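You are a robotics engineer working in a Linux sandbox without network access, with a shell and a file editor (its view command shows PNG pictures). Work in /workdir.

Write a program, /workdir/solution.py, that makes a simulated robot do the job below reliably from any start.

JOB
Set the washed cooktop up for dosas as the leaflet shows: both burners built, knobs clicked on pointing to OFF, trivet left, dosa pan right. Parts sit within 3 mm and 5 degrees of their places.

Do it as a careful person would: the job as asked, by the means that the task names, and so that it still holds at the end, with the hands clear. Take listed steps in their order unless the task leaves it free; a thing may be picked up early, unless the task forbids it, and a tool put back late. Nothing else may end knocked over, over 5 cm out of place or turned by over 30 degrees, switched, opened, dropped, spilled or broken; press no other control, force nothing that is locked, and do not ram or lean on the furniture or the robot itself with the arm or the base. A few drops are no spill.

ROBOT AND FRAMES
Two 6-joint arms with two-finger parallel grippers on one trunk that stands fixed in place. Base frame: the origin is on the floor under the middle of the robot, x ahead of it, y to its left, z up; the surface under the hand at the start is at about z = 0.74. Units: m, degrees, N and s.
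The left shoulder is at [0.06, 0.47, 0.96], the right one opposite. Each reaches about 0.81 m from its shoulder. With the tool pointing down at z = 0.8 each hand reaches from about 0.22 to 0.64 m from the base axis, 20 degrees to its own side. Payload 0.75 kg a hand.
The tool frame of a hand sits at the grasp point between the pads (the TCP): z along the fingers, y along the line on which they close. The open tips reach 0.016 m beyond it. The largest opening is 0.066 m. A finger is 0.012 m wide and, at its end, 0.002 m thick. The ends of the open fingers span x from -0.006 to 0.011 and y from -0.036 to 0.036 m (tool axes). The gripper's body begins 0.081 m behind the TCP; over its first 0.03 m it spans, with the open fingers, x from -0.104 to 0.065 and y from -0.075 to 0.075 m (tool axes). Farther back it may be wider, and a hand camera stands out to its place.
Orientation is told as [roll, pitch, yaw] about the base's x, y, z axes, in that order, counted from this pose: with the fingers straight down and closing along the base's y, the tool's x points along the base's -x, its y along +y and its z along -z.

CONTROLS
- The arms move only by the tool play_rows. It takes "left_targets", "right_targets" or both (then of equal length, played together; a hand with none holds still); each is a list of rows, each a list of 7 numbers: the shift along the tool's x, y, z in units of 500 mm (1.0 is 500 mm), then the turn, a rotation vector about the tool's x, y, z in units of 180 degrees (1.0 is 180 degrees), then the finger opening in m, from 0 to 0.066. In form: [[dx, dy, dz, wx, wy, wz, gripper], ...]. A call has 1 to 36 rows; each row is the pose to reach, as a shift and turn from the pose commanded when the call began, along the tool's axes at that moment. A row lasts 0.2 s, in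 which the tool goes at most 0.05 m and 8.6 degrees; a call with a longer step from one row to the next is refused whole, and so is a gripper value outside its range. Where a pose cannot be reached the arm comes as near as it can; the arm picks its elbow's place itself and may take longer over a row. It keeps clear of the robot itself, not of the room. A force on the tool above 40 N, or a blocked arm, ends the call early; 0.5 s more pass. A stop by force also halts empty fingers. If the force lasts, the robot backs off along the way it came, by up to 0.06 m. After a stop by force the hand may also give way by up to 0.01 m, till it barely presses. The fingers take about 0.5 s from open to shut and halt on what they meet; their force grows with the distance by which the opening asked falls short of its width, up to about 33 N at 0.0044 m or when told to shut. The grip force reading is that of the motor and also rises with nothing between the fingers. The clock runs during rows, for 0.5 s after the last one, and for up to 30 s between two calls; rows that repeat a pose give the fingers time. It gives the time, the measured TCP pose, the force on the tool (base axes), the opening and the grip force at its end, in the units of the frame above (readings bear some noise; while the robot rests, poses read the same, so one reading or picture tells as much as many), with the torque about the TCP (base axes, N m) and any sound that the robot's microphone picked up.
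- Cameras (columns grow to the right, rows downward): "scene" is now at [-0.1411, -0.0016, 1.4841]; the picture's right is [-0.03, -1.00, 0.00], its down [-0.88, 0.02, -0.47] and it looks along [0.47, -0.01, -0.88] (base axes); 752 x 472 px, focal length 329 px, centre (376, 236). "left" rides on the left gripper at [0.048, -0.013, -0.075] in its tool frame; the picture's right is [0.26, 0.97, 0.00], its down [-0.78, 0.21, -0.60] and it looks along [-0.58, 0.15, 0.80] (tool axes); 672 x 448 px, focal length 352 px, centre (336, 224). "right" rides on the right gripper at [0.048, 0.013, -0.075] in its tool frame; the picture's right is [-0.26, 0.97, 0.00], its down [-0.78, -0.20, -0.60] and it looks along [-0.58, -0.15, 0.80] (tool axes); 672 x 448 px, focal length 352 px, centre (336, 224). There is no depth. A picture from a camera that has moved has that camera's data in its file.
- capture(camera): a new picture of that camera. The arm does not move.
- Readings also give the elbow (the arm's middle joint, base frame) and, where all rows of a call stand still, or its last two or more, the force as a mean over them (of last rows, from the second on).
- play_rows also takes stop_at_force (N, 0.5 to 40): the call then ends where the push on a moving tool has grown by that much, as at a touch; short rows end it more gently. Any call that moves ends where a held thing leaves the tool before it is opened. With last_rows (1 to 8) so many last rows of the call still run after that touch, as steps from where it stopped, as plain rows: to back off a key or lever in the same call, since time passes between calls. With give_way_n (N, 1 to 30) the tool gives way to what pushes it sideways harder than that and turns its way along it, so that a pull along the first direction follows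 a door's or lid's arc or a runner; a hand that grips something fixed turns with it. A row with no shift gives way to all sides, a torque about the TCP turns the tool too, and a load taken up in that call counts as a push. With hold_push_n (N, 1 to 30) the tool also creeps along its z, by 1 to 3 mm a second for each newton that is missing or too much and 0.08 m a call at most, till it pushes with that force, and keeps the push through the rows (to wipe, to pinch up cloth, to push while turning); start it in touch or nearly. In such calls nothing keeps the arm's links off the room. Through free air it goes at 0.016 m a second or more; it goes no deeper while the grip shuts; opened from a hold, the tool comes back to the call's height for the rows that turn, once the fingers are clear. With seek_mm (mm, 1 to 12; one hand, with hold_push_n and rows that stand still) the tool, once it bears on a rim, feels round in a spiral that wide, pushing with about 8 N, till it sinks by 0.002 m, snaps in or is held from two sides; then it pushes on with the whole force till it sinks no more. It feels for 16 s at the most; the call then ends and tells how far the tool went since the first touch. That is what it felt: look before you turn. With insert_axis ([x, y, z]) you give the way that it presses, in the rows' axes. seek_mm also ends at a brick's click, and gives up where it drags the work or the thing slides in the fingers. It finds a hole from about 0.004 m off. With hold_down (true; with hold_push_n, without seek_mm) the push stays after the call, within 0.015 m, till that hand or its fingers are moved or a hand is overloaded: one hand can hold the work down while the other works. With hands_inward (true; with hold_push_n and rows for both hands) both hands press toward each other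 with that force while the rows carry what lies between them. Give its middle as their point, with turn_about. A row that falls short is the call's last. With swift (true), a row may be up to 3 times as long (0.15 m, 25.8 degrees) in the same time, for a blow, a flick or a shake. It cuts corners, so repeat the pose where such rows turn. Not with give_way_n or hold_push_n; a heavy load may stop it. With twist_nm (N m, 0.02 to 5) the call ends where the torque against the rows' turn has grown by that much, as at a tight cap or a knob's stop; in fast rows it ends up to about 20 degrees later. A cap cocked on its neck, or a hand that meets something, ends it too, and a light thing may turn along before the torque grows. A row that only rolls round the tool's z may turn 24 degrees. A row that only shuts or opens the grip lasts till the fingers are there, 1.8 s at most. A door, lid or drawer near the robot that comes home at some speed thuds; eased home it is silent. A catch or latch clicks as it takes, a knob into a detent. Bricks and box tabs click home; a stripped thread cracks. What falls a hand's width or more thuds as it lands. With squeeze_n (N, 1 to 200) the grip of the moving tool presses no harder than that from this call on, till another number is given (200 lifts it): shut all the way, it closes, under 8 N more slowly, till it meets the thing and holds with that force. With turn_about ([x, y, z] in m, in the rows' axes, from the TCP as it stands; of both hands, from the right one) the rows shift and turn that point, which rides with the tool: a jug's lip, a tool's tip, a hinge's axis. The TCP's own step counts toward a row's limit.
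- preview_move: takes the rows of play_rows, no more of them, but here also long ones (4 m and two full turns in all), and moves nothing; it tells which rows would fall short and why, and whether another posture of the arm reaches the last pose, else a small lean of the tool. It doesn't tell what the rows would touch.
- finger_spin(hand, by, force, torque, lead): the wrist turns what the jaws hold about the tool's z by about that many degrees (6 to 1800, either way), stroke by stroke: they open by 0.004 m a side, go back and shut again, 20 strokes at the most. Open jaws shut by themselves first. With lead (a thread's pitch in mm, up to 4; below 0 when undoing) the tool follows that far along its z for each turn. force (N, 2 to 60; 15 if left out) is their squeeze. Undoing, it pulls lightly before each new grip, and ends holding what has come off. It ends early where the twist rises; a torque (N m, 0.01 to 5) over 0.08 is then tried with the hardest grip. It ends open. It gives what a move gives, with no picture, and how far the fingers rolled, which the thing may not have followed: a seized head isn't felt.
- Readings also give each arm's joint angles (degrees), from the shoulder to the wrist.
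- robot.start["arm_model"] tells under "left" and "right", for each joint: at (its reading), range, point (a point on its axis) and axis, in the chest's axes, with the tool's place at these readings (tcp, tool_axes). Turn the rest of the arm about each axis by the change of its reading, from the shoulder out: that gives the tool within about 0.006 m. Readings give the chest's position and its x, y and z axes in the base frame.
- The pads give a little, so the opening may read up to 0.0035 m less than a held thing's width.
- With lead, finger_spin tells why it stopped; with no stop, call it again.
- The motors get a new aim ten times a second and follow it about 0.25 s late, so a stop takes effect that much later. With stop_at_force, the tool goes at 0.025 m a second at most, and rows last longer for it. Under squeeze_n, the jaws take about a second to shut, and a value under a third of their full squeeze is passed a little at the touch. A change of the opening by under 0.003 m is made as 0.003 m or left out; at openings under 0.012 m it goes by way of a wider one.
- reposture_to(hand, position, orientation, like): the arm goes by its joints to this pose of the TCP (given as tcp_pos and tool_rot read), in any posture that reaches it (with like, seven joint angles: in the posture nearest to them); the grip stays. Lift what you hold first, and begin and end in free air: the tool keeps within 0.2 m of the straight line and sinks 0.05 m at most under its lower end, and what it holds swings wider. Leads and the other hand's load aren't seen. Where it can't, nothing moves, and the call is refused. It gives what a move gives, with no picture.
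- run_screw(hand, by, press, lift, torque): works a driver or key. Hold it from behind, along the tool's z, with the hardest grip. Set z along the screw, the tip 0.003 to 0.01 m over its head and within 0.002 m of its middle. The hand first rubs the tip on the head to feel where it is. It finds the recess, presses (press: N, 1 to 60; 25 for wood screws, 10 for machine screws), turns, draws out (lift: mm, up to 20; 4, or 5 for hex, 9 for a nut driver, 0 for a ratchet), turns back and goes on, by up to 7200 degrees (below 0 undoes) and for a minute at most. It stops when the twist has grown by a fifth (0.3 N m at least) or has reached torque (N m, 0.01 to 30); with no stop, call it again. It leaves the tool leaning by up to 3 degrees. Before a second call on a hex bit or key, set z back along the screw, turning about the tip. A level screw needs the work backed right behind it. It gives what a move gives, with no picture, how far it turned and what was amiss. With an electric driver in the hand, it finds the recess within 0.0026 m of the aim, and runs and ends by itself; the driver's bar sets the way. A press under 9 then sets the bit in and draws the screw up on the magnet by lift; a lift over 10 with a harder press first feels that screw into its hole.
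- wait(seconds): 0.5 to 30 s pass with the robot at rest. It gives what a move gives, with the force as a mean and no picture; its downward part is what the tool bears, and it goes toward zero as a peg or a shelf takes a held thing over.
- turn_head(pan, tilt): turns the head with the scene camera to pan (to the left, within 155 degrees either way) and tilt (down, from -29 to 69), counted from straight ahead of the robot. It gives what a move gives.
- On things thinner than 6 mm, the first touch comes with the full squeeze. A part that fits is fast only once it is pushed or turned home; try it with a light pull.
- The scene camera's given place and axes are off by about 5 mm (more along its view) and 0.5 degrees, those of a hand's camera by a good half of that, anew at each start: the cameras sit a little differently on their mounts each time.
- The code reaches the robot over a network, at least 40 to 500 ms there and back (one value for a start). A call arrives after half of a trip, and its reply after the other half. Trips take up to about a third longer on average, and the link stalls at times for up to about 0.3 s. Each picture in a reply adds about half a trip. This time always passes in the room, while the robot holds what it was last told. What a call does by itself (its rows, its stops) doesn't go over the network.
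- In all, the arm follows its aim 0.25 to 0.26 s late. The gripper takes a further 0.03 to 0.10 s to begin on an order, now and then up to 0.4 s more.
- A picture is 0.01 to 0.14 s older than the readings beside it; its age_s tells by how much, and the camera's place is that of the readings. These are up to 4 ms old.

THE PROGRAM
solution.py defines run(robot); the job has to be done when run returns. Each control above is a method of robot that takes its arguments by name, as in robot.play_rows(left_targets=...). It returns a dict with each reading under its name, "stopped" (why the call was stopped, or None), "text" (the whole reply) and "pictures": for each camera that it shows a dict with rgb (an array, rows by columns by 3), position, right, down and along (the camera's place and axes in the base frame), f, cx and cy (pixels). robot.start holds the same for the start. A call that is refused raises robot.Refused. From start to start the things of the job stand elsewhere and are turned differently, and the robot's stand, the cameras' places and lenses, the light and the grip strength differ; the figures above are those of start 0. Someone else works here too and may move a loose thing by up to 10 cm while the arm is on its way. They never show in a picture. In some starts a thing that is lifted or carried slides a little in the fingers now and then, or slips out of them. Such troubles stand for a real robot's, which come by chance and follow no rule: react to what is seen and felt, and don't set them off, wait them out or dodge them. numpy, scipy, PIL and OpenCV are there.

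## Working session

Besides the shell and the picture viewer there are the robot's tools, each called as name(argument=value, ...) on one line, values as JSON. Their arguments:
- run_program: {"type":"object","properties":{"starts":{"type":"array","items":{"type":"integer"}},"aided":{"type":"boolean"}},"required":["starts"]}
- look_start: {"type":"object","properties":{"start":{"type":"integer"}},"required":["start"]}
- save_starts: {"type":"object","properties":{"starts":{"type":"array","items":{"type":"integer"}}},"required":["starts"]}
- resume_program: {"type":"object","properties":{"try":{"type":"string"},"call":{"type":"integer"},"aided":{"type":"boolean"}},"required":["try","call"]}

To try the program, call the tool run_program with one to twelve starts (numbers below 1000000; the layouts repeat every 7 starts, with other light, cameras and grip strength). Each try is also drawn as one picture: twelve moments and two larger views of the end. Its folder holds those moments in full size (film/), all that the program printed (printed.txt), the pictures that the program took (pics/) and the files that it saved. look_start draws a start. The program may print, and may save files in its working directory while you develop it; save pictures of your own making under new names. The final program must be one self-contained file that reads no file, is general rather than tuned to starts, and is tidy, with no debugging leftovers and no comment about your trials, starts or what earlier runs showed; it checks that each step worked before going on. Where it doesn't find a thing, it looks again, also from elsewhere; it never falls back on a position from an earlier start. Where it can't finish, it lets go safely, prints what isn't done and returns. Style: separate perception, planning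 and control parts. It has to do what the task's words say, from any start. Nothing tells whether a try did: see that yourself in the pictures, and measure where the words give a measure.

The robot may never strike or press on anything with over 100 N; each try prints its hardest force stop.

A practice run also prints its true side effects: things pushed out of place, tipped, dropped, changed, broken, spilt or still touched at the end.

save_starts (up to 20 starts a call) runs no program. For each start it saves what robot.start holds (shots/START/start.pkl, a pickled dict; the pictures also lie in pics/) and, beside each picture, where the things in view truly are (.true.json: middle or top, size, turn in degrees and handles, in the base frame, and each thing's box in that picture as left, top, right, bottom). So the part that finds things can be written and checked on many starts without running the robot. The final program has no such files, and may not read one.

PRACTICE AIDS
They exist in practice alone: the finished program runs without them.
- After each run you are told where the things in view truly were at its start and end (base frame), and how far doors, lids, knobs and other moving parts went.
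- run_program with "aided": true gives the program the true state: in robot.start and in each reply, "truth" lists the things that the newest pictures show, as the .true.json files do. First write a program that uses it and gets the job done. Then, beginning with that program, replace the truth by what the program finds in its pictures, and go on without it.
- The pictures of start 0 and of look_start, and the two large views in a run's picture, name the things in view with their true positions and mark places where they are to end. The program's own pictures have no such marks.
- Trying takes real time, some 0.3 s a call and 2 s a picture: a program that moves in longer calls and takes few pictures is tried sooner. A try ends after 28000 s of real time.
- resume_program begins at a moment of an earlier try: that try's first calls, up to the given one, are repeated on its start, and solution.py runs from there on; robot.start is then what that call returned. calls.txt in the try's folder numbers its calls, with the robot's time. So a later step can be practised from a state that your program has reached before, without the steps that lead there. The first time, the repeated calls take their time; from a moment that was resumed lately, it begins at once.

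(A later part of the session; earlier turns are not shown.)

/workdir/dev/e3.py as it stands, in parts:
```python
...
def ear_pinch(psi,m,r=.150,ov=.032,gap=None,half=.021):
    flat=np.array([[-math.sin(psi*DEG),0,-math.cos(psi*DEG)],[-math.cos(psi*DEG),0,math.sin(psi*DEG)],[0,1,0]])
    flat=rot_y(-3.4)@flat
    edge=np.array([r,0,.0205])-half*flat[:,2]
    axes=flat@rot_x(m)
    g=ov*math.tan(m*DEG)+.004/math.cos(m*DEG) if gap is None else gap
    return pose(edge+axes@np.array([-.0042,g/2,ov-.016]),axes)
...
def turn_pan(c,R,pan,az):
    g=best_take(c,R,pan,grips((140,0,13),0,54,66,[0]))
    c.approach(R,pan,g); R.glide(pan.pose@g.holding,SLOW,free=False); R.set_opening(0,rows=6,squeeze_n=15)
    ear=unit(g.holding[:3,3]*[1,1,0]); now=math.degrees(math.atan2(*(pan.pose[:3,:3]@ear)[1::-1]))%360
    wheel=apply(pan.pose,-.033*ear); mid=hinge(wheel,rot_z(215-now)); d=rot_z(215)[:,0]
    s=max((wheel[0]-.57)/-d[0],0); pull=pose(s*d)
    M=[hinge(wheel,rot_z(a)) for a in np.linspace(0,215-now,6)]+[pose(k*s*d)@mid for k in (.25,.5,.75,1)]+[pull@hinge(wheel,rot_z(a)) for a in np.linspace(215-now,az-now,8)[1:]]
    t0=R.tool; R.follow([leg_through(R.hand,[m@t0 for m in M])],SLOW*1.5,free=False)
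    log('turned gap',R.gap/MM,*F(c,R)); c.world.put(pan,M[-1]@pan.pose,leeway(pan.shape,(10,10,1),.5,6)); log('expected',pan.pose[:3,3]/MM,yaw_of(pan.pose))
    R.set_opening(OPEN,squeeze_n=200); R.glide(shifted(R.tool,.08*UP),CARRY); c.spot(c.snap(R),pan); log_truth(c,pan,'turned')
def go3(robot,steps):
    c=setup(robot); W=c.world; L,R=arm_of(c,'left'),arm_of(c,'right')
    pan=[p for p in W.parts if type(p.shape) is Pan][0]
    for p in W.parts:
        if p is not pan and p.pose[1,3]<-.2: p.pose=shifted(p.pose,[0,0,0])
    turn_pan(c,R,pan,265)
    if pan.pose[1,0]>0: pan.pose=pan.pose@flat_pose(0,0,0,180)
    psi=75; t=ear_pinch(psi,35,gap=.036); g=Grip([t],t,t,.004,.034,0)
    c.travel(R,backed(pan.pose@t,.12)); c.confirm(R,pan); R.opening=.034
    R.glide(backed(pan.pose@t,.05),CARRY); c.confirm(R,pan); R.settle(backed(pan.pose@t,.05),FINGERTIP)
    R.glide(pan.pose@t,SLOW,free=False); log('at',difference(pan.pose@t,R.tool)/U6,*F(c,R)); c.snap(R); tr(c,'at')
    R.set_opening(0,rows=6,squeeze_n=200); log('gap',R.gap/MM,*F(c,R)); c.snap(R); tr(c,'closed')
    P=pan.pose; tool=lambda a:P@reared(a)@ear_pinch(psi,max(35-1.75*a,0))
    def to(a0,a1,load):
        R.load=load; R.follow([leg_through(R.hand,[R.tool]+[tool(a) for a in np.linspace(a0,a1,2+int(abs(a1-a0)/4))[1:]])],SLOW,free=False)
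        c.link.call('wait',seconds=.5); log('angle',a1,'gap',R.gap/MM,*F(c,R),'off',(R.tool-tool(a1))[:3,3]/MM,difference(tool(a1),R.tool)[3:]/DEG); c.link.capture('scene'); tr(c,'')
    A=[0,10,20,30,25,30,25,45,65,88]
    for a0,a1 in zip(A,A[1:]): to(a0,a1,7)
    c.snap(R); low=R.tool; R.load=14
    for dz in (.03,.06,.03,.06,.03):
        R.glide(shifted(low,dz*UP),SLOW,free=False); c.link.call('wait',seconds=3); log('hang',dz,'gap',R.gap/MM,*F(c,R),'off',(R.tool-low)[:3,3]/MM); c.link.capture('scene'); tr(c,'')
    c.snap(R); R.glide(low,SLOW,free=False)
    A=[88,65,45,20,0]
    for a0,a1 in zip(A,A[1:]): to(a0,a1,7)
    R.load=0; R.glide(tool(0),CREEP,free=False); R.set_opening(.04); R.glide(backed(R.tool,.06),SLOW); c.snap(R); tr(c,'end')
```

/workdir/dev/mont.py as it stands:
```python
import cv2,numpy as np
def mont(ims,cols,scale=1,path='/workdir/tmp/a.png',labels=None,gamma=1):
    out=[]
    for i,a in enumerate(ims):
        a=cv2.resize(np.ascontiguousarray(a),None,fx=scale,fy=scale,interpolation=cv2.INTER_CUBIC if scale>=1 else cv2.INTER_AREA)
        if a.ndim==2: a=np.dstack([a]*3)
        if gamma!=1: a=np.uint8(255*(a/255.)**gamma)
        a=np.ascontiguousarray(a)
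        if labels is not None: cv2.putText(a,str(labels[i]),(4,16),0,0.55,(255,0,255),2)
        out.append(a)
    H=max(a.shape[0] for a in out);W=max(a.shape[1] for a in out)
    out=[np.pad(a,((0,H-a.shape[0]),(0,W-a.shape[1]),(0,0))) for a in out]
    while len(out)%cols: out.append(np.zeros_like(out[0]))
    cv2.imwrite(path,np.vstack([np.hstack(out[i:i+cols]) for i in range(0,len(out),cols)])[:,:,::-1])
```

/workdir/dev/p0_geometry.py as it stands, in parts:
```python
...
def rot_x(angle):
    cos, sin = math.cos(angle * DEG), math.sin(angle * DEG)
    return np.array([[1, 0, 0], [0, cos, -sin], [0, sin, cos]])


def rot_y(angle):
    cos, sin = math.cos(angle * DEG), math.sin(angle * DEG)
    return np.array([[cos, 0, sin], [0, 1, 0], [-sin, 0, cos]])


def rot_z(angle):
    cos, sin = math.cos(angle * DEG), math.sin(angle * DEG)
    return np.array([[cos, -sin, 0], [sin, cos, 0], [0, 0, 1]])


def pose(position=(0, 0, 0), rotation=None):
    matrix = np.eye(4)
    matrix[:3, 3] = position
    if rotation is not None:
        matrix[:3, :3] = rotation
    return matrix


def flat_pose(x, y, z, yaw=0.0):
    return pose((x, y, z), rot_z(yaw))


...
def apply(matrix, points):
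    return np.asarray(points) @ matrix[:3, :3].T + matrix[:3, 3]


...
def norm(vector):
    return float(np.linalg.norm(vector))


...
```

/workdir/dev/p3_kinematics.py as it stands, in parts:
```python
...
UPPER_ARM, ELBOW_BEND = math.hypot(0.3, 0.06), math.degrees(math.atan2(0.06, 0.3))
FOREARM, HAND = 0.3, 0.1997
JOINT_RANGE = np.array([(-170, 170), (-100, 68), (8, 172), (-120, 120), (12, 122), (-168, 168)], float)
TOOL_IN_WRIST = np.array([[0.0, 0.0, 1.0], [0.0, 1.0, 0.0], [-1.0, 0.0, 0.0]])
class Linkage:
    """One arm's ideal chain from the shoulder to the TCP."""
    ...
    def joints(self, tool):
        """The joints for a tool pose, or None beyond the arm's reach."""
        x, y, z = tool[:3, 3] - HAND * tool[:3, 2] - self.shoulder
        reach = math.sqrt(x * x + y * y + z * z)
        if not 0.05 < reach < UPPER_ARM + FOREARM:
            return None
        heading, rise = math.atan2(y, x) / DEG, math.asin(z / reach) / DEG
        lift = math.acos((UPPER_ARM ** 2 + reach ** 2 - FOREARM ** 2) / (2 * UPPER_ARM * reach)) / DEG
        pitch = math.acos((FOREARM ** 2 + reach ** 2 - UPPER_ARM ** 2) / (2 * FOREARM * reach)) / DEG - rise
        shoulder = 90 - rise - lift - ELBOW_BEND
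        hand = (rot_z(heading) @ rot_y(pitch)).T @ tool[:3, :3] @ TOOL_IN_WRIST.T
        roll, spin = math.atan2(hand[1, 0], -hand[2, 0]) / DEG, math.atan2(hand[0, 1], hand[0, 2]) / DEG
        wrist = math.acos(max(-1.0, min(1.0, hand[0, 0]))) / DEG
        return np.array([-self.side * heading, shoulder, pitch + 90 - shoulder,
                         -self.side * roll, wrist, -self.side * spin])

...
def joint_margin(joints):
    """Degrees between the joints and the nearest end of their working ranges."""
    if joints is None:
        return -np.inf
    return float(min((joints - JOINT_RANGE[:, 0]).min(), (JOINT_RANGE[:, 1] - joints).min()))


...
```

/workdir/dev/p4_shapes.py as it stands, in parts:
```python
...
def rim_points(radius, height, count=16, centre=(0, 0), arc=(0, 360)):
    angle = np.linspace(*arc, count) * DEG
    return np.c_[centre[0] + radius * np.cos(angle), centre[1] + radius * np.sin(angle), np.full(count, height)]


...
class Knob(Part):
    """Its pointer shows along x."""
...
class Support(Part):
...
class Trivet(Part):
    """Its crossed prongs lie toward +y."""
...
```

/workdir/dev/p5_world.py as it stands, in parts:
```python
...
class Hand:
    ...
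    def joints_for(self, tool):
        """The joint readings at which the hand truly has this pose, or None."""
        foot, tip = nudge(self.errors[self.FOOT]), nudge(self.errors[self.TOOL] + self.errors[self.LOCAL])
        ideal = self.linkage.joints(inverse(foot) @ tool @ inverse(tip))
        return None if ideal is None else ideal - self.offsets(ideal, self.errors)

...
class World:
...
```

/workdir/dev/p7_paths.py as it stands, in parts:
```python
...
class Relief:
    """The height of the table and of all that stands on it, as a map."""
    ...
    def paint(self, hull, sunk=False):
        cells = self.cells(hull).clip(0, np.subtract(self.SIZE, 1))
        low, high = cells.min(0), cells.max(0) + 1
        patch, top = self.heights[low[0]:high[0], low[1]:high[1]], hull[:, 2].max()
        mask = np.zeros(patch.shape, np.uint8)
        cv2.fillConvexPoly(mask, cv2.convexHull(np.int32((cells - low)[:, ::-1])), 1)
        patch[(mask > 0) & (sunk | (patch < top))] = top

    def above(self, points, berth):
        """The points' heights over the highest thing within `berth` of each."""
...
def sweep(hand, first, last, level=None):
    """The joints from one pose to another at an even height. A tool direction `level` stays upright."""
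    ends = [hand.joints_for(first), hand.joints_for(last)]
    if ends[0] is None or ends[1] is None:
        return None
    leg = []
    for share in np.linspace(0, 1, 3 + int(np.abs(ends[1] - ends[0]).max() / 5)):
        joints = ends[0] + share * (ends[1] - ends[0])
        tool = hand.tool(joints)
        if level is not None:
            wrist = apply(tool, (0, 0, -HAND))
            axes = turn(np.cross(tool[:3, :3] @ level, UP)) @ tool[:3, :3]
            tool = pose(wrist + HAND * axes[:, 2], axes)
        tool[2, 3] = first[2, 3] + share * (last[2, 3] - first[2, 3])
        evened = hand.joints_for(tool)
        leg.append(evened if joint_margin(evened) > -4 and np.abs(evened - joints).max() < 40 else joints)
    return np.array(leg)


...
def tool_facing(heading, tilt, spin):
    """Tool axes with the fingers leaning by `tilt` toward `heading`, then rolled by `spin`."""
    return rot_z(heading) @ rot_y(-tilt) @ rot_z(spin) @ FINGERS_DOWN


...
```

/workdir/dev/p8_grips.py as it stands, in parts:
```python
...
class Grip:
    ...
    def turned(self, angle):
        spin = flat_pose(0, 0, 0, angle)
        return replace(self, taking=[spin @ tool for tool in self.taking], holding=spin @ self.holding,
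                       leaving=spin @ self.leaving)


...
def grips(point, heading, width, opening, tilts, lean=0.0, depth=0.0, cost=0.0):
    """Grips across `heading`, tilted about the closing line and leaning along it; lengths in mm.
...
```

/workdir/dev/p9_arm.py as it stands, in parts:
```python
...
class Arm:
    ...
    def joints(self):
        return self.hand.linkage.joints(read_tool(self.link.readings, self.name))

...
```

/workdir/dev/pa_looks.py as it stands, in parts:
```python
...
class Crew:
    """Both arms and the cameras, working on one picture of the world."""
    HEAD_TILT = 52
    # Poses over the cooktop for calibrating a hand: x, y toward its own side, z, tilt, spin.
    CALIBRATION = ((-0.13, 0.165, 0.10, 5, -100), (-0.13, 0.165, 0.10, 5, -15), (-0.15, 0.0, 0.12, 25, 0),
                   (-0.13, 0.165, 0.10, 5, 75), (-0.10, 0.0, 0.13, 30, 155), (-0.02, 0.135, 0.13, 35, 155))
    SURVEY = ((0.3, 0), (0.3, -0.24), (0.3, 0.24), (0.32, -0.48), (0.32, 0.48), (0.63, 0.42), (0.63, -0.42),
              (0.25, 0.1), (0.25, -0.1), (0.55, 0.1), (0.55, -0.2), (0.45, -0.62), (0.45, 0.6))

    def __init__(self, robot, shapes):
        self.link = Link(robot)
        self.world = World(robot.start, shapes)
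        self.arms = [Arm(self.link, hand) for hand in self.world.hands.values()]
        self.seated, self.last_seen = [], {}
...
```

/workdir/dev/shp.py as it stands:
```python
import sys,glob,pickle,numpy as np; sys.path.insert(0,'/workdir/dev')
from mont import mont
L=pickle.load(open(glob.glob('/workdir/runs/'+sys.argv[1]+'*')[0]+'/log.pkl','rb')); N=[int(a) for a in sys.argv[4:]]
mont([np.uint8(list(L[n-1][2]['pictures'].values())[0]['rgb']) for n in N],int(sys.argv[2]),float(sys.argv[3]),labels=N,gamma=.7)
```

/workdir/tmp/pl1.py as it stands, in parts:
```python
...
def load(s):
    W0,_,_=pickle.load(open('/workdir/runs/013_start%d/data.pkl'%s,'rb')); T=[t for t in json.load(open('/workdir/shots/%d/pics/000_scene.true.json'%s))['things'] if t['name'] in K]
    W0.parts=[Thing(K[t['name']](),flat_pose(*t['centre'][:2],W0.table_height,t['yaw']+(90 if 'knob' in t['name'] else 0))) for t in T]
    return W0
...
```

run_program(starts=[4], aided=true)

```text
start 4: the program ran to its end; ended at 157 s after 52 calls; force stops 0; side effects: hob pan is still touched; picture: runs/030_start4/film.png
truly, at the start (base frame, m): burner cup middle [0.372, 0.129, 0.776], turned -101.0 degrees; washed drip tray middle [0.322, 0.268, 0.747], turned -90.0 degrees; brass burner crown middle [0.375, -0.067, 0.748], turned -125.0 degrees; washed pan support middle [0.702, 0.396, 0.755], turned -62.0 degrees; burner cup middle [0.375, 0.034, 0.776], turned -85.0 degrees; washed drip tray middle [0.336, -0.459, 0.747], turned -90.0 degrees; brass burner crown middle [0.288, -0.023, 0.748], turned -95.0 degrees; washed pan support middle [0.4, 0.527, 0.755], turned -42.0 degrees; washed trivet middle [0.293, -0.246, 0.745], turned -95.0 degrees; washed dosa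 pan middle [0.648, -0.463, 0.753], turned 7.0 degrees; cooktop knob middle [0.291, 0.063, 0.756], turned -36.0 degrees; cooktop knob middle [0.272, -0.107, 0.756], turned -175.0 degrees
truly, at the end (base frame, m): burner cup middle [0.372, 0.129, 0.776], turned -101.0 degrees; washed drip tray middle [0.322, 0.268, 0.747], turned -90.0 degrees; brass burner crown middle [0.375, -0.067, 0.748], turned -125.0 degrees; washed pan support middle [0.702, 0.396, 0.755], turned -62.0 degrees; burner cup middle [0.375, 0.034, 0.776], turned -85.0 degrees; washed drip tray middle [0.336, -0.459, 0.747], turned -90.0 degrees; brass burner crown middle [0.288, -0.023, 0.748], turned -95.0 degrees; washed pan support middle [0.4, 0.527, 0.755], turned -42.0 degrees; washed trivet middle [0.293, -0.246, 0.745], turned -95.0 degrees; washed dosa pan middle [0.589, -0.571, 0.756], turned 75.0 degrees; cooktop knob middle [0.291, 0.063, 0.756], turned -36.0 degrees; cooktop knob middle [0.272, -0.107, 0.756], turned -175.0 degrees
4))[1:]])],SLOW,free=False)
                 ~~~~~~~~^^^^^^^^^^^^^^^^^^^^^^^^^^^^^^^^^^^^^^^^^^^^^^^^^^^^^^^^^^^^^^^^^^^^^^^^^^^^^^^^^^^^^^^^^^^^^^^^^^^^^^^^^^^^^^
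  File "/workdir/dev/p9_arm.py", line 102, in follow
    raise Setback("a pose is out of reach")
p9_arm.Setback: a pose is out of reach
```

```bash
cd /workdir; cat > dev/lg <<'E'
#!/bin/bash
# lg RUN [tail-count] [grep -v extra]
grep -v "short\|  fit \|settle\|sighting\|found \|mount\|^ \|Traceback" /workdir/runs/$1*/log.txt | tail -${2:-40} | cut -c1-${3:-200}
E
chmod +x dev/lg; dev/lg 030 20; python3 dev/shp.py 030 2 0.8 45 47 49 52
```

```text
[16 35s] calibrated left [ 0.07  0.61 -0.95 -1.13  1.25  1.05  0.04 -0.01] [636.72   0.22 834.72]
[29 75s] calibrated right [ 0.38  0.16 -0.35 -0.87  0.43 -2.75 -0.09  0.04] [636.11  -0.44 835.72]
[31 86s] take cost 0.327 1 180
[40 132s] turned gap 50.4 [-5.8  2.4 -1.1] [ 0.04  0.14 -0.23]
[40 132s] expected [ 567.12 -567.55  738.37] 85
[43 137s] TRUTH turned Pan [ 588. -570.  753.] z [740. 766.] yaw 74 tilt 0 | est-true [-0.18 -0.54 -1.51] dyaw 0.015 lean 0.288
[49 154s] at [ 0.56 -1.02 -0.15  0.17  0.23  0.29] [-2.5  1.6  1. ] [ 0.03  0.04 -0.09]
[50 154s] TRUTH at [ 588. -570.  753.] yaw 74 tilt 0 [0.74, 0.766]
[51 156s] gap 22.9 [-3.8  1.4  0.2] [-0.25 -1.2   0.3 ]
[52 156s] TRUTH closed [ 589. -571.  756.] yaw 75 tilt 1 [0.739, 0.772]
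p9_arm.Setback: a pose is out of reach
Traceback (most recent call last):
  File "/workdir/dev/shp.py", line 4, in <module>
    mont([np.uint8(list(L[n-1][2]['pictures'].values())[0]['rgb']) for n in N],int(sys.argv[2]),float(sys.argv[3]),labels=N,gamma=.7)
                   ~~~~~~~~~~~~~~~~~~~~~~~~~~~~~~~~~~~~^^^
IndexError: list index out of range
```

```bash
cd /workdir/dev; cat > ../tmp/w1.py <<'E'
import sys; sys.path.insert(0,'/workdir/dev')
from e3 import *
K=Linkage(-1,(0.06,-0.47,0.96))
def show(P,psi,A,m=lambda a:max(35-1.75*a,0),pre=reared):
    for a in A:
        t=P@pre(a)@ear_pinch(psi,m(a)); j=K.joints(t); w=apply(t,(0,0,-HAND))
        print(a,'tcp',t[:3,3],'reach %.3f'%norm(w-K.shoulder),None if j is None else j.round(0))
for c in ((.635,0),(.585,-.05)):
  for psi in (70,80):
    print('land',c,psi)
    P=flat_pose(c[0],c[1]-.135,.835,-65)
    show(P,psi,(90,80,70,60,50,40,35)); 
    P=flat_pose(c[0],c[1]-.135,.866,-65); show(P,psi,(20,0),lambda a:0);  show(P,psi,(0,),lambda a:25)
for P in (flat_pose(.588,-.57,.74,254),flat_pose(.55,-.52,.74,295),flat_pose(.62,-.48,.74,285)):
    print('rear'); show(P,75,(0,10,20,40,60,75,90))
E
python3 ../tmp/w1.py
```

```text
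land (0.635, 0) 70
90 tcp [0.56 0.03 1.17] reach 0.598 [ 52.  42.  30. -38.  47.  35.]
80 tcp [ 0.58 -0.03  1.16] reach 0.571 [ 45.  31.  51. -32.  33.  41.]
70 tcp [ 0.6  -0.08  1.15] reach 0.546 [ 38.  26.  63. -18.  22.  37.]
60 tcp [ 0.63 -0.12  1.12] reach 0.524 [30. 24. 72. 16. 13. 11.]
50 tcp [ 0.65 -0.17  1.09] reach 0.507 [ 23.  24.  78.  73.  14. -38.]
40 tcp [ 0.66 -0.2   1.05] reach 0.495 [ 17.  28.  82. 102.  22. -60.]
35 tcp [ 0.67 -0.22  1.03] reach 0.492 [ 15.  31.  83. 110.  27. -65.]
20 tcp [ 0.69 -0.26  0.98] reach 0.493 [  9.  38.  82. 118.  39. -62.]
0 tcp [ 0.7  -0.28  0.89] reach 0.504 [  6.  53.  79. 129.  54. -58.]
0 tcp [ 0.7  -0.28  0.89] reach 0.515 [  8.  45.  75.  89.  31. -20.]
land (0.635, 0) 80
90 tcp [0.56 0.03 1.17] reach 0.574 [ 53.  36.  48. -61.  32.  58.]
80 tcp [ 0.58 -0.03  1.16] reach 0.548 [ 46.  28.  62. -63.  22.  72.]
70 tcp [ 0.6  -0.08  1.15] reach 0.525 [ 39.  24.  71. -70.  12.  88.]
60 tcp [ 0.62 -0.12  1.12] reach 0.504 [  32.   23.   79. -133.    4.  160.]
50 tcp [ 0.64 -0.17  1.09] reach 0.488 [  26.   24.   84.  153.   11. -117.]
40 tcp [ 0.66 -0.2   1.05] reach 0.477 [  20.   27.   87.  145.   21. -102.]
35 tcp [ 0.67 -0.22  1.03] reach 0.474 [ 18.  30.  89. 145.  26. -97.]
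20 tcp [ 0.69 -0.26  0.98] reach 0.474 [ 12.  36.  88. 142.  37. -83.]
0 tcp [ 0.7  -0.28  0.89] reach 0.484 [  9.  50.  85. 146.  50. -70.]
0 tcp [ 0.7  -0.28  0.89] reach 0.498 [ 11.  43.  81. 106.  21. -31.]
land (0.585, -0.05) 70
90 tcp [ 0.51 -0.02  1.17] reach 0.537 [ 54.  21.  67. -51.  37.  52.]
80 tcp [ 0.53 -0.08  1.16] reach 0.510 [ 45.  14.  77. -42.  26.  53.]
70 tcp [ 0.55 -0.13  1.15] reach 0.485 [ 37.  11.  85. -22.  14.  41.]
60 tcp [ 0.58 -0.17  1.12] reach 0.463 [ 28.  10.  92.  45.   9. -18.]
50 tcp [ 0.6  -0.22  1.09] reach 0.447 [ 20.  12.  96.  96.  17. -63.]
40 tcp [ 0.61 -0.25  1.05] reach 0.436 [ 13.  17.  99. 111.  28. -72.]
35 tcp [ 0.62 -0.27  1.03] reach 0.434 [ 10.  20. 100. 116.  34. -74.]
20 tcp [ 0.64 -0.31  0.98] reach 0.438 [  4.  29.  99. 120.  47. -68.]
0 tcp [ 0.65 -0.33  0.89] reach 0.452 [  0.  46.  95. 127.  62. -63.]
0 tcp [ 0.65 -0.33  0.89] reach 0.460 [  3.  37.  92.  98.  36. -35.]
land (0.585, -0.05) 80
90 tcp [ 0.51 -0.02  1.17] reach 0.512 [ 54.  19.  76. -78.  30.  79.]
80 tcp [ 0.53 -0.08  1.16] reach 0.485 [ 46.  13.  85. -84.  20.  93.]
70 tcp [ 0.55 -0.13  1.15] reach 0.462 [  38.   10.   92. -105.   11.  124.]
60 tcp [ 0.57 -0.17  1.12] reach 0.441 [  30.   10.   98. -176.    9. -157.]
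50 tcp [ 0.59 -0.22  1.09] reach 0.426 [  23.   12.  102.  152.   18. -118.]
40 tcp [ 0.61 -0.25  1.05] reach 0.416 [  16.   17.  105.  145.   29. -103.]
35 tcp [ 0.62 -0.27  1.03] reach 0.413 [ 13.  20. 105. 144.  34. -99.]
20 tcp [ 0.64 -0.31  0.98] reach 0.417 [  7.  28. 104. 140.  45. -85.]
0 tcp [ 0.65 -0.33  0.89] reach 0.430 [  4.  44. 101. 143.  60. -73.]
0 tcp [ 0.65 -0.33  0.89] reach 0.441 [  6.  34.  98. 117.  28. -46.]
rear
0 tcp [ 0.55 -0.72  0.76] reach 0.411 [-36.  43. 106. 123.  32. -62.]
10 tcp [ 0.55 -0.71  0.81] reach 0.382 [-37.  41. 113. 140.  48. -86.]
20 tcp [ 0.55 -0.7   0.85] reach 0.372 [-37.  40. 116. 141.  65. -98.]
40 tcp [ 0.56 -0.64  0.95] reach 0.345 [ -26.   19.  122.  149.   45. -113.]
60 tcp [ 0.59 -0.55  1.03] reach 0.359 [  -9.    7.  119. -180.   23. -153.]
75 tcp [ 0.61 -0.48  1.06] reach 0.394 [   6.    7.  110. -123.   21.  142.]
90 tcp [ 0.63 -0.4   1.07] reach 0.442 [ 19.  14.  98. -96.  34. 104.]
rear
0 tcp [ 0.62 -0.66  0.76] reach 0.522 [-34.  57.  72.  70.  55. -31.]
10 tcp [ 0.61 -0.65  0.81] reach 0.501 [-36.  54.  80.  87.  63. -54.]
20 tcp [ 0.6  -0.64  0.85] reach 0.495 [-37.  54.  82.  96.  76. -68.]
40 tcp [ 0.58 -0.59  0.95] reach 0.429 [-33.  30. 101.  96.  68. -83.]
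60 tcp [ 0.54 -0.51  1.03] reach 0.364 [-24.   8. 118.  99.  55. -97.]
75 tcp [ 0.51 -0.44  1.06] reach 0.320 [ -12.   -7.  128.  105.   40. -109.]
90 tcp [ 0.47 -0.36  1.07] reach 0.287 [   8.  -16.  135.  129.   20. -138.]
rear
0 tcp [ 0.66 -0.63  0.76] reach 0.520 [-27.  57.  73.  78.  43. -27.]
10 tcp [ 0.66 -0.62  0.81] reach 0.493 [-29.  53.  82. 101.  51. -57.]
20 tcp [ 0.65 -0.61  0.85] reach 0.485 [-29.  52.  85. 111.  64. -73.]
40 tcp [ 0.64 -0.55  0.95] reach 0.434 [-23.  31. 100. 111.  53. -87.]
60 tcp [ 0.61 -0.47  1.03] reach 0.395 [ -11.   13.  110.  116.   36. -102.]
75 tcp [ 0.59 -0.39  1.06] reach 0.380 [   3.    5.  114.  132.   19. -126.]
90 tcp [ 0.57 -0.31  1.07] reach 0.379 [  20.    3.  114. -154.   13.  153.]
```

```bash
cd /workdir/dev; sed -i 's/(8, 172), (-120, 120), (12, 122)/(8, 172), (-155, 155), (12, 122)/' p3_kinematics.py
python3 - <<'E'
s=open('e3.py').read()
s=s.replace("215","195").replace("wheel[0]-.57","wheel[0]-.52").replace("turn_pan(c,R,pan,265)","turn_pan(c,R,pan,298)").replace("psi=75","psi=70")
open('e3.py','w').write(s)
E
```

```text
(no output)
```

run_program(starts=[4], aided=true)

```text
start 4: the program ran to its end; ended at 36 s after 16 calls; force stops 0; side effects: none; picture: runs/031_start4/film.png
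truly, at the start (base frame, m): burner cup middle [0.372, 0.129, 0.776], turned -101.0 degrees; washed drip tray middle [0.322, 0.268, 0.747], turned -90.0 degrees; brass burner crown middle [0.375, -0.067, 0.748], turned -125.0 degrees; washed pan support middle [0.702, 0.396, 0.755], turned -62.0 degrees; burner cup middle [0.375, 0.034, 0.776], turned -85.0 degrees; washed drip tray middle [0.336, -0.459, 0.747], turned -90.0 degrees; brass burner crown middle [0.288, -0.023, 0.748], turned -95.0 degrees; washed pan support middle [0.4, 0.527, 0.755], turned -42.0 degrees; washed trivet middle [0.293, -0.246, 0.745], turned -95.0 degrees; washed dosa pan middle [0.648, -0.463, 0.753], turned 7.0 degrees; cooktop knob middle [0.291, 0.063, 0.756], turned -36.0 degrees; cooktop knob middle [0.272, -0.107, 0.756], turned -175.0 degrees
truly, at the end (base frame, m): burner cup middle [0.372, 0.129, 0.776], turned -101.0 degrees; washed drip tray middle [0.322, 0.268, 0.747], turned -90.0 degrees; brass burner crown middle [0.375, -0.067, 0.748], turned -125.0 degrees; washed pan support middle [0.702, 0.396, 0.755], turned -62.0 degrees; burner cup middle [0.375, 0.034, 0.776], turned -85.0 degrees; washed drip tray middle [0.336, -0.459, 0.747], turned -90.0 degrees; brass burner crown middle [0.288, -0.023, 0.748], turned -95.0 degrees; washed pan support middle [0.4, 0.527, 0.755], turned -42.0 degrees; washed trivet middle [0.293, -0.246, 0.745], turned -95.0 degrees; washed dosa pan middle [0.648, -0.463, 0.753], turned 7.0 degrees; cooktop knob middle [0.291, 0.063, 0.756], turned -36.0 degrees; cooktop knob middle [0.272, -0.107, 0.756], turned -175.0 degrees; leaflet middle [0.899, 0.0, 0.993], turned -90.0 degrees
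~~~~~~~~~~~~~^^^^^^^^^^^^^^^^^^^^^^^^^^^^^^^^^^^
  File "/workdir/dev/p5_world.py", line 128, in fade_local_error
    kept = np.exp(-np.abs(joints - hand.last_joints).max() / 30)
                          ~~~~~~~^~~~~~~~~~~~~~~~~~
TypeError: unsupported operand type(s) for -: 'NoneType' and 'float'
```

```bash
cd /workdir; dev/lg 031 60
```

```text
TypeError: unsupported operand type(s) for -: 'NoneType' and 'float'
```

```bash
cd /workdir; cat runs/031*/log.txt | head -30 | cut -c1-220; python3 - <<'E'
import pickle,glob
L=pickle.load(open(glob.glob('/workdir/runs/031*')[0]+'/log.pkl','rb'))
for c in L: print(c[0],c[2].get('left_joint angles'),c[2].get('left_tcp_pos'), list(c[2].keys()) if c is L[5] else '')
E
```

```text
[4 6s]   fit scene cooktop  OK sup 0.867 len 324 sur 1.31 [30.72 23.56 -8.65  0.04  0.28 -0.2 ] sd [0.99 0.24 0.87 0.15 0.13 0.15]
[5 13s]   short [-0.18  0.32 -0.31 -0.03 -0.15 -0.15] [ 1  1 -1  1  1 -1] bias [0. 0. 0. 0. 0. 0.] fr [0. 0. 0. 0. 0. 0.]
[7 18s]   short [ 0.05 -0.37  0.47 -0.02 -0.03  0.08] [-1  1 -1  0 -1  1] bias [-0.04  0.06 -0.06 -0.01 -0.03 -0.03] fr [-0.02  0.03  0.03 -0.   -0.01  0.01]
[9 21s]   short [-0.04 -0.7   0.18 -0.22  0.12  0.08] [ 1  1 -1  0 -1  1] bias [-0.03 -0.01  0.03 -0.01 -0.04 -0.01] fr [-0.02 -0.01 -0.02 -0.   -0.01  0.02]
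[11 27s]   short [-0.02  0.49 -0.4   0.17  0.44  0.02] [-1 -1  1 -1  1  1] bias [-0.03 -0.31  0.07 -0.01 -0.01  0.  ] fr [-0.03 -0.06 -0.03 -0.   -0.02  0.03]
[13 32s]   short [ 0.08  0.44  0.87 -0.08 -0.74 -0.08] [ 1  1 -1  1 -1  1] bias [-0.04 -0.21 -0.01  0.03  0.08  0.01] fr [-0.02 -0.1  -0.07 -0.02  0.02  0.03]
[15 35s]   short [-0.1   0.42 -1.12 -0.11  0.47 -0.07] [-1 -1  1 -1 -1  0] bias [-0.02 -0.13  0.46  0.01 -0.27 -0.01] fr [-0.02 -0.06 -0.12 -0.03  0.07  0.03]
[16 35s] mount left 0.97 [-0.34  0.29 -1.98 -0.25  0.06 -0.17]
[16 35s] Traceback (most recent call last):
  File "/workdir/dev/exp.py", line 33, in main
    try: go(robot,steps)
         ~~^^^^^^^^^^^^^
  File "/workdir/dev/e3.py", line 31, in go3
    c=setup(robot); W=c.world; L,R=arm_of(c,'left'),arm_of(c,'right')
  File "/workdir/dev/exp.py", line 8, in setup
    for a in c.arms: c.calibrate(a)
                     ~~~~~~~~~~~^^^
  File "/workdir/dev/pa_looks.py", line 73, in calibrate
    pictures.sort(key=lambda picture: -world.match(world.view(picture, hand, arm.gap), world.cooktop))
    ~~~~~~~~~~~~~^^^^^^^^^^^^^^^^^^^^^^^^^^^^^^^^^^^^^^^^^^^^^^^^^^^^^^^^^^^^^^^^^^^^^^^^^^^^^^^^^^^^^
  File "/workdir/dev/pa_looks.py", line 73, in <lambda>
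    pictures.sort(key=lambda picture: -world.match(world.view(picture, hand, arm.gap), world.cooktop))
                                                   ~~~~~~~~~~^^^^^^^^^^^^^^^^^^^^^^^^
  File "/workdir/dev/p5_world.py", line 138, in view
    self.fade_local_error(camera, camera.joints_in(picture))
    ~~~~~~~~~~~~~~~~~~~~~^^^^^^^^^^^^^^^^^^^^^^^^^^^^^^^^^^^
  File "/workdir/dev/p5_world.py", line 128, in fade_local_error
    kept = np.exp(-np.abs(joints - hand.last_joints).max() / 30)
                          ~~~~~~~^~~~~~~~~~~~~~~~~~
TypeError: unsupported operand type(s) for -: 'NoneType' and 'float'
reposture_to [-12.4, -24.4, 0.0, 110.9, -0.2, 94.3, -12.4] [0.2816, 0.5196, 1.0765] 
reposture_to [-12.5, -24.4, 0.0, 111.0, -0.2, 94.3, -12.4] [0.2813, 0.5196, 1.0762] 
turn_head [-12.5, -24.5, 0.0, 111.0, -0.2, 94.3, -12.4] [0.2811, 0.5196, 1.0761] 
capture None None 
play_rows [34.8, 38.2, 0.0, 56.5, 0.0, 80.5, -99.9] [0.5101, 0.1572, 0.9356] 
capture None None ['stopped', 'text', 'taken', 'truth', 'pictures']
play_rows [34.6, 38.8, 0.0, 55.8, 0.0, 80.3, -15.1] [0.5139, 0.1572, 0.9333] 
capture None None 
play_rows [47.9, 47.4, 0.0, 40.7, 0.2, 67.4, -0.1] [0.4914, -0.0085, 0.9478] 
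capture None None 
play_rows [34.6, 38.0, 0.0, 56.5, -0.2, 79.9, 75.0] [0.5128, 0.158, 0.9369] 
capture None None 
play_rows [44.7, 58.0, 0.0, 17.0, 0.1, 74.5, 155.0] [0.5416, -0.0063, 0.9741] 
capture None None 
play_rows [31.5, 41.3, 0.0, 52.5, 0.1, 51.4, 155.1] [0.6196, 0.1272, 0.962] 
capture None None 
```

```bash
cd /workdir/dev; python3 - <<'E'
s=open('p3_kinematics.py').read()
s=s.replace("(8, 172), (-155","(22, 172), (-155")
s=s.replace('''"""The joints for a tool pose, or None beyond the arm's reach."""''','''"""The joints for a tool pose; beyond its reach the arm is stretched out toward it."""''')
s=s.replace('''        reach = math.sqrt(x * x + y * y + z * z)
        if not 0.05 < reach < UPPER_ARM + FOREARM:
            return None
        heading, rise = math.atan2(y, x) / DEG, math.asin(z / reach) / DEG
''','''        reach = min(max(math.sqrt(x * x + y * y + z * z), 0.02), UPPER_ARM + FOREARM - 1e-6)
        heading, rise = math.atan2(y, x) / DEG, math.atan2(z, math.hypot(x, y)) / DEG
''')
s=s.replace('''    if joints is None:
        return -np.inf
''','')
open('p3_kinematics.py','w').write(s)
s=open('p5_world.py').read()
s=s.replace("truly has this pose, or None.","truly has this pose.").replace("return None if ideal is None else ideal - self.offsets","return ideal - self.offsets")
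open('p5_world.py','w').write(s)
s=open('p7_paths.py').read()
s=s.replace('''    if ends[0] is None or ends[1] is None:
''','''    if joint_margin(ends[1]) < -4:
''')
open('p7_paths.py','w').write(s)
s=open('pa_looks.py').read()
s=s.replace("(-0.10, 0.0, 0.13, 30, 155)","(-0.12, 0.02, 0.13, 32, 155)")
open('pa_looks.py','w').write(s)
E
python3 - <<'E'
import sys; sys.path.insert(0,'/workdir/dev')
from e3 import *
for side in (1,-1):
  K=Linkage(side,(0.06,0.47*side,0.96))
  for c in ((.635,0),(.585,-.05)):
    out=[]
    for x,y,z,tilt,spin in Crew.CALIBRATION:
        p=np.array([c[0]+x,c[1]+y*side,.835+z]); h=math.degrees(math.atan2(p[1]-K.shoulder[1],p[0]-.06))
        out.append(K.joints(pose(p,tool_facing(h,tilt,spin*side)))[2].round())
    print(side,c,out)
E
```

```text
1 (0.635, 0) [np.float64(61.0), np.float64(61.0), np.float64(47.0), np.float64(61.0), np.float64(55.0), np.float64(56.0)]
1 (0.585, -0.05) [np.float64(64.0), np.float64(64.0), np.float64(42.0), np.float64(64.0), np.float64(54.0), np.float64(62.0)]
-1 (0.635, 0) [np.float64(61.0), np.float64(61.0), np.float64(47.0), np.float64(61.0), np.float64(55.0), np.float64(56.0)]
-1 (0.585, -0.05) [np.float64(85.0), np.float64(85.0), np.float64(77.0), np.float64(85.0), np.float64(82.0), np.float64(82.0)]
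```

run_program(starts=[4], aided=true)

```text
start 4: the program ran to its end; ended at 204 s after 77 calls; force stops 0; side effects: hob pan is still touched; picture: runs/032_start4/film.png
truly, at the start (base frame, m): burner cup middle [0.372, 0.129, 0.776], turned -101.0 degrees; washed drip tray middle [0.322, 0.268, 0.747], turned -90.0 degrees; brass burner crown middle [0.375, -0.067, 0.748], turned -125.0 degrees; washed pan support middle [0.702, 0.396, 0.755], turned -62.0 degrees; burner cup middle [0.375, 0.034, 0.776], turned -85.0 degrees; washed drip tray middle [0.336, -0.459, 0.747], turned -90.0 degrees; brass burner crown middle [0.288, -0.023, 0.748], turned -95.0 degrees; washed pan support middle [0.4, 0.527, 0.755], turned -42.0 degrees; washed trivet middle [0.293, -0.246, 0.745], turned -95.0 degrees; washed dosa pan middle [0.648, -0.463, 0.753], turned 7.0 degrees; cooktop knob middle [0.291, 0.063, 0.756], turned -36.0 degrees; cooktop knob middle [0.272, -0.107, 0.756], turned -175.0 degrees
truly, at the end (base frame, m): burner cup middle [0.372, 0.129, 0.776], turned -101.0 degrees; washed drip tray middle [0.322, 0.268, 0.747], turned -90.0 degrees; brass burner crown middle [0.375, -0.067, 0.748], turned -125.0 degrees; washed pan support middle [0.702, 0.396, 0.755], turned -62.0 degrees; burner cup middle [0.375, 0.034, 0.776], turned -85.0 degrees; washed drip tray middle [0.303, -0.445, 0.747], turned -108.0 degrees; brass burner crown middle [0.288, -0.023, 0.748], turned -95.0 degrees; washed pan support middle [0.4, 0.527, 0.755], turned -42.0 degrees; washed trivet middle [0.293, -0.246, 0.745], turned -95.0 degrees; washed dosa pan middle [0.545, -0.435, 0.898], turned 102.0 degrees; cooktop knob middle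 [0.291, 0.063, 0.756], turned -36.0 degrees; cooktop knob middle [0.272, -0.107, 0.756], turned -175.0 degrees
4))[1:]])],SLOW,free=False)
                 ~~~~~~~~^^^^^^^^^^^^^^^^^^^^^^^^^^^^^^^^^^^^^^^^^^^^^^^^^^^^^^^^^^^^^^^^^^^^^^^^^^^^^^^^^^^^^^^^^^^^^^^^^^^^^^^^^^^^^^
  File "/workdir/dev/p9_arm.py", line 102, in follow
    raise Setback("a pose is out of reach")
p9_arm.Setback: a pose is out of reach
```

```bash
cd /workdir; dev/lg 032 60
```

```text
[16 35s] calibrated left [ 0.12  0.25 -0.4  -1.14  0.97  1.18  0.1   0.02] [635.89   0.36 834.64]
[29 75s] calibrated right [ 0.46  0.02 -0.19 -0.87  0.29 -2.71 -0.01  0.02] [635.49   0.01 835.23]
[31 86s] take cost 0.327 1 180
[40 134s] turned gap 49.9 [ 4.2 -2.8 -1.9] [ 0.15  0.07 -0.07]
[40 134s] expected [ 535.49 -529.    737.88] 118
[43 138s] TRUTH turned Pan [ 560. -519.  753.] z [740. 766.] yaw 104 tilt 0 | est-true [ 0.46 -0.19 -2.18] dyaw -0.283 lean 0.386
[50 157s] at [ 0.14 -0.01  0.67  0.09  0.06  0.2 ] [-1.9  0.9 -0.6] [ 0.03 -0.04 -0.03]
[51 157s] TRUTH at [ 560. -519.  753.] yaw 104 tilt 0 [0.74, 0.766]
[52 160s] gap 20.1 [-1.9 -0.8 -0.1] [ 0.39 -0.94  0.1 ]
[53 160s] TRUTH closed [ 560. -518.  755.] yaw 104 tilt 1 [0.739, 0.771]
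[55 166s] angle 10 gap 5.4 [  4.9  -2.1 -10. ] [ 0.1  -0.49  0.02] off [8.87 2.08 9.01] [-2.83 -1.64  1.33]
[56 166s] TRUTH  [ 562. -515.  775.] yaw 106 tilt 13 [0.715, 0.835]
[58 171s] angle 20 gap 4.2 [  2.   -0.8 -12.3] [-0.68  0.17 -0.19] off [ 4.89 -2.73 -0.09] [-1.42 -2.48  0.69]
[59 171s] TRUTH  [ 560. -512.  794.] yaw 104 tilt 21 [0.716, 0.871]
[61 176s] angle 30 gap 4.3 [  4.3  -3.2 -12.9] [-0.51 -0.27  0.05] off [ 5.22 -4.99  1.44] [-1.12 -2.67  1.16]
[62 176s] TRUTH  [ 559. -504.  823.] yaw 104 tilt 31 [0.718, 0.927]
[64 181s] angle 25 gap 4.5 [ 1.2 -2.3 -9.3] [-0.46 -0.1   0.04] off [ 4.65 -9.72  8.87] [-1.01 -3.44  0.44]
[65 181s] TRUTH  [ 563. -515.  813.] yaw 102 tilt 27 [0.716, 0.91]
[67 186s] angle 30 gap 4.5 [  4.2  -4.  -11.3] [-0.37 -0.08 -0.27] off [  4.5  -10.07   4.2 ] [-0.76 -3.43  1.4 ]
[68 186s] TRUTH  [ 561. -509.  824.] yaw 103 tilt 32 [0.718, 0.931]
[70 190s] angle 25 gap 4.6 [ 0.9 -2.2 -6.9] [-0.47 -0.13  0.16] off [ 3.75 -9.52  9.08] [-1.07 -3.51  0.65]
[71 190s] TRUTH  [ 562. -515.  813.] yaw 103 tilt 27 [0.716, 0.91]
[73 197s] angle 45 gap 4.6 [  6.1  -4.  -11. ] [-0.38 -0.2   0.02] off [ 4.9  -8.34  3.55] [-0.24 -3.13  1.88]
[74 197s] TRUTH  [ 556. -483.  862.] yaw 103 tilt 47 [0.723, 1.001]
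[76 203s] angle 65 gap 4.8 [  4.5   0.  -10.4] [-0.41 -0.13 -0.36] off [ 4.58 -5.7   0.21] [ 0.52 -1.47  1.79]
[77 203s] TRUTH  [ 545. -435.  898.] yaw 102 tilt 67 [0.73, 1.066]
p9_arm.Setback: a pose is out of reach
```

```bash
cd /workdir
cat > tmp/w2.py <<'E'
import sys,pickle; sys.path.insert(0,'/workdir/dev')
from e3 import *
st=pickle.load(open('/workdir/shots/1/start.pkl','rb'))
SK=np.vstack([rim_points(.1,0,73),rim_points(.1255,.0205,73),rim_points(.1235,.024,73),Pan.EAR-[0,0,.003],Pan.EAR*[-1,1,1]-[0,0,.003],Pan.EAR,Pan.EAR*[-1,1,1]])
def att(yaw,b,r): return rot_z(yaw)@rot_y(-b)@rot_x(-r)
def rolled(P,rots,floor):
    out=[]
    for R in rots:
        low=SK[np.argmin((SK@(R+P[:3,:3]).T)[:,2])]
        P=pose(apply(P,low)-R@low,R); P[2,3]+=floor-apply(P,SK)[:,2].min(); out.append(P)
    return out
def stand(x,y,R,floor): P=pose((x,y,0),R); P[2,3]=floor-apply(P,SK)[:,2].min(); return P
LG=[g.turned(205) for g in grips((112,0,14.5),90,4,24,[0],lean=47,depth=11)]
for c in ((.635,0),(.585,-.05)):
    W=World(st,[Pan()]); W.cooktop.pose=flat_pose(*c,.835); rel=Relief(W); L,R=W.hands['left'],W.hands['right']
    for y in (-.135,.135):
        for h in Knob.hulls: rel.paint(apply(W.cooktop.pose@flat_pose(-.1657,y,.002),h))
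        for h in Support.hulls: rel.paint(apply(W.cooktop.pose@flat_pose(0,y,0,45),h))
    for h in Trivet.hulls: rel.paint(apply(W.cooktop.pose@flat_pose(0,.135,.026,-90),h))
    def info(h,t,gap): return h.joints_for(t).round().astype(int),round(1000*rel.above(apply(t,BODY),.005).min())
    print('=== cooktop',c); goal=W.cooktop.pose@flat_pose(0,-.135,.031,-65)
    print('goal R',*info(R,goal@ear_pinch(70,0),0)); [print('goal L',*info(L,goal@g.holding,0),(goal@g.holding)[:3,0],(goal@g.holding)[:3,2]) for g in LG]
    P=flat_pose(.34,-.52,.74,287); br=[(b,b) for b in range(0,46,3)]+[(45,r) for r in range(48,81,4)]+[(b,80) for b in range(42,-11,-4)]
    path=rolled(P,[att(287,*k) for k in br],.74)
    for k,Q in list(zip(br,path))[::3]+[(br[-1],path[-1])]: print(k,Q[:3,3],*info(R,Q@ear_pinch(70,max(35-k[1],0)),0))
    for r,b,y in ((80,-10,-.15),(70,-10,-.2),(70,0,-.2),(60,-10,-.22)):
        Q=stand((c[0]-.205+.185)/2-.01,y,att(277,b,r),.74)
        print('join',r,b,y,Q[:3,3],'R',*info(R,Q@ear_pinch(70,0),0),'L',*[x for g in LG for x in info(L,Q@g.holding,0)])
E
python3 tmp/w2.py
```

```text
=== cooktop (0.635, 0)
goal R [  6  53  79 129  54 -58] 30
goal L [ 50  56  46 -13  33 -72] 49 [0.64 0.77 0.  ] [ 0.56 -0.47 -0.68]
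goal L [ 49  55  46 -12  32 107] 49 [-0.64 -0.77 -0.  ] [ 0.56 -0.47 -0.68]
(0, 0) [ 0.34 -0.52  0.74] [-56  38 119  74  57 -67] 6
(9, 9) [ 0.34 -0.52  0.76] [-55  28 125  74  55 -67] 51
(18, 18) [ 0.34 -0.51  0.78] [-52  16 131  74  51 -65] 93
(27, 27) [ 0.34 -0.5   0.8 ] [-48   4 137  75  47 -62] 134
(36, 36) [ 0.33 -0.49  0.83] [-42 -11 142  70  41 -52] 178
(45, 45) [ 0.33 -0.47  0.85] [-25 -27 143  36  26  -8] 227
(45, 56) [ 0.32 -0.47  0.86] [-16 -25 139   1  30  35] 245
(45, 68) [ 0.32 -0.46  0.86] [ -8 -21 132 -18  42  61] 256
(45, 80) [ 0.32 -0.46  0.86] [ -3 -15 125 -25  55  74] 265
(34, 80) [ 0.33 -0.48  0.86] [-17  -7 120  -8  52  53] 256
(22, 80) [ 0.34 -0.51  0.86] [-28   4 112   5  57  35] 242
(10, 80) [ 0.34 -0.53  0.86] [-36  17 101  14  66  25] 204
(-2, 80) [ 0.35 -0.55  0.86] [-41  30  88  19  77  20] 145
(-10, 80) [ 0.36 -0.57  0.86] [-43  39  79  22  85  19] 105
join 80 -10 -0.15 [ 0.3  -0.15  0.86] R [ 14   6 137  54  36  48] 105 L [ 49  42  69  62  72 -85] 86 [49 42 70 62 71 93] 48
join 70 -10 -0.2 [ 0.3  -0.2   0.85] R [  4   3 146  70  33  19] 87 L [ 55  48  55  53  68 -79] 167 [55 47 57 53 67 99] 59
join 70 0 -0.2 [ 0.3  -0.2   0.85] R [ 11  -6 144  43  28  51] 137 L [  53   44   70   66   60 -100] 141 [53 45 70 67 60 79] 35
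join 60 -10 -0.22 [ 0.3  -0.22  0.84] R [ -2   5 153  96  33 -15] 65 L [ 59  49  52  44  63 -78] 168 [ 58  49  54  45  62 100] 80
=== cooktop (0.585, -0.05)
goal R [  0  46  95 127  62 -63] 30
goal L [ 57  59  38 -20  38 -63] 49 [0.64 0.77 0.  ] [ 0.56 -0.47 -0.68]
goal L [ 56  59  40 -19  37 117] 49 [-0.64 -0.77 -0.  ] [ 0.56 -0.47 -0.68]
(0, 0) [ 0.34 -0.52  0.74] [-56  38 119  74  57 -67] 6
(9, 9) [ 0.34 -0.52  0.76] [-55  28 125  74  55 -67] 51
(18, 18) [ 0.34 -0.51  0.78] [-52  16 131  74  51 -65] 93
(27, 27) [ 0.34 -0.5   0.8 ] [-48   4 137  75  47 -62] 134
(36, 36) [ 0.33 -0.49  0.83] [-42 -11 142  70  41 -52] 178
(45, 45) [ 0.33 -0.47  0.85] [-25 -27 143  36  26  -8] 227
(45, 56) [ 0.32 -0.47  0.86] [-16 -25 139   1  30  35] 245
(45, 68) [ 0.32 -0.46  0.86] [ -8 -21 132 -18  42  61] 256
(45, 80) [ 0.32 -0.46  0.86] [ -3 -15 125 -25  55  74] 265
(34, 80) [ 0.33 -0.48  0.86] [-17  -7 120  -8  52  53] 256
(22, 80) [ 0.34 -0.51  0.86] [-28   4 112   5  57  35] 242
(10, 80) [ 0.34 -0.53  0.86] [-36  17 101  14  66  25] 204
(-2, 80) [ 0.35 -0.55  0.86] [-41  30  88  19  77  20] 145
(-10, 80) [ 0.36 -0.57  0.86] [-43  39  79  22  85  19] 105
join 80 -10 -0.15 [ 0.27 -0.15  0.86] R [ 16   3 142  56  34  47] 92 L [ 51  39  75  63  69 -87] 68 [51 38 76 64 68 92] 30
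join 70 -10 -0.2 [ 0.27 -0.2   0.85] R [  4   0 151  73  32  17] 87 L [ 57  44  62  54  64 -81] 81 [57 44 64 54 64 98] 44
join 70 0 -0.2 [ 0.27 -0.2   0.85] R [ 12 -10 149  43  27  52] 137 L [  56   42   75   68   57 -102] 57 [55 42 76 69 57 77] 17
join 60 -10 -0.22 [ 0.27 -0.22  0.84] R [ -3   2 158  99  34 -19] 3 L [ 61  46  58  45  59 -79] 105 [ 61  46  60  46  59 100] 55
```

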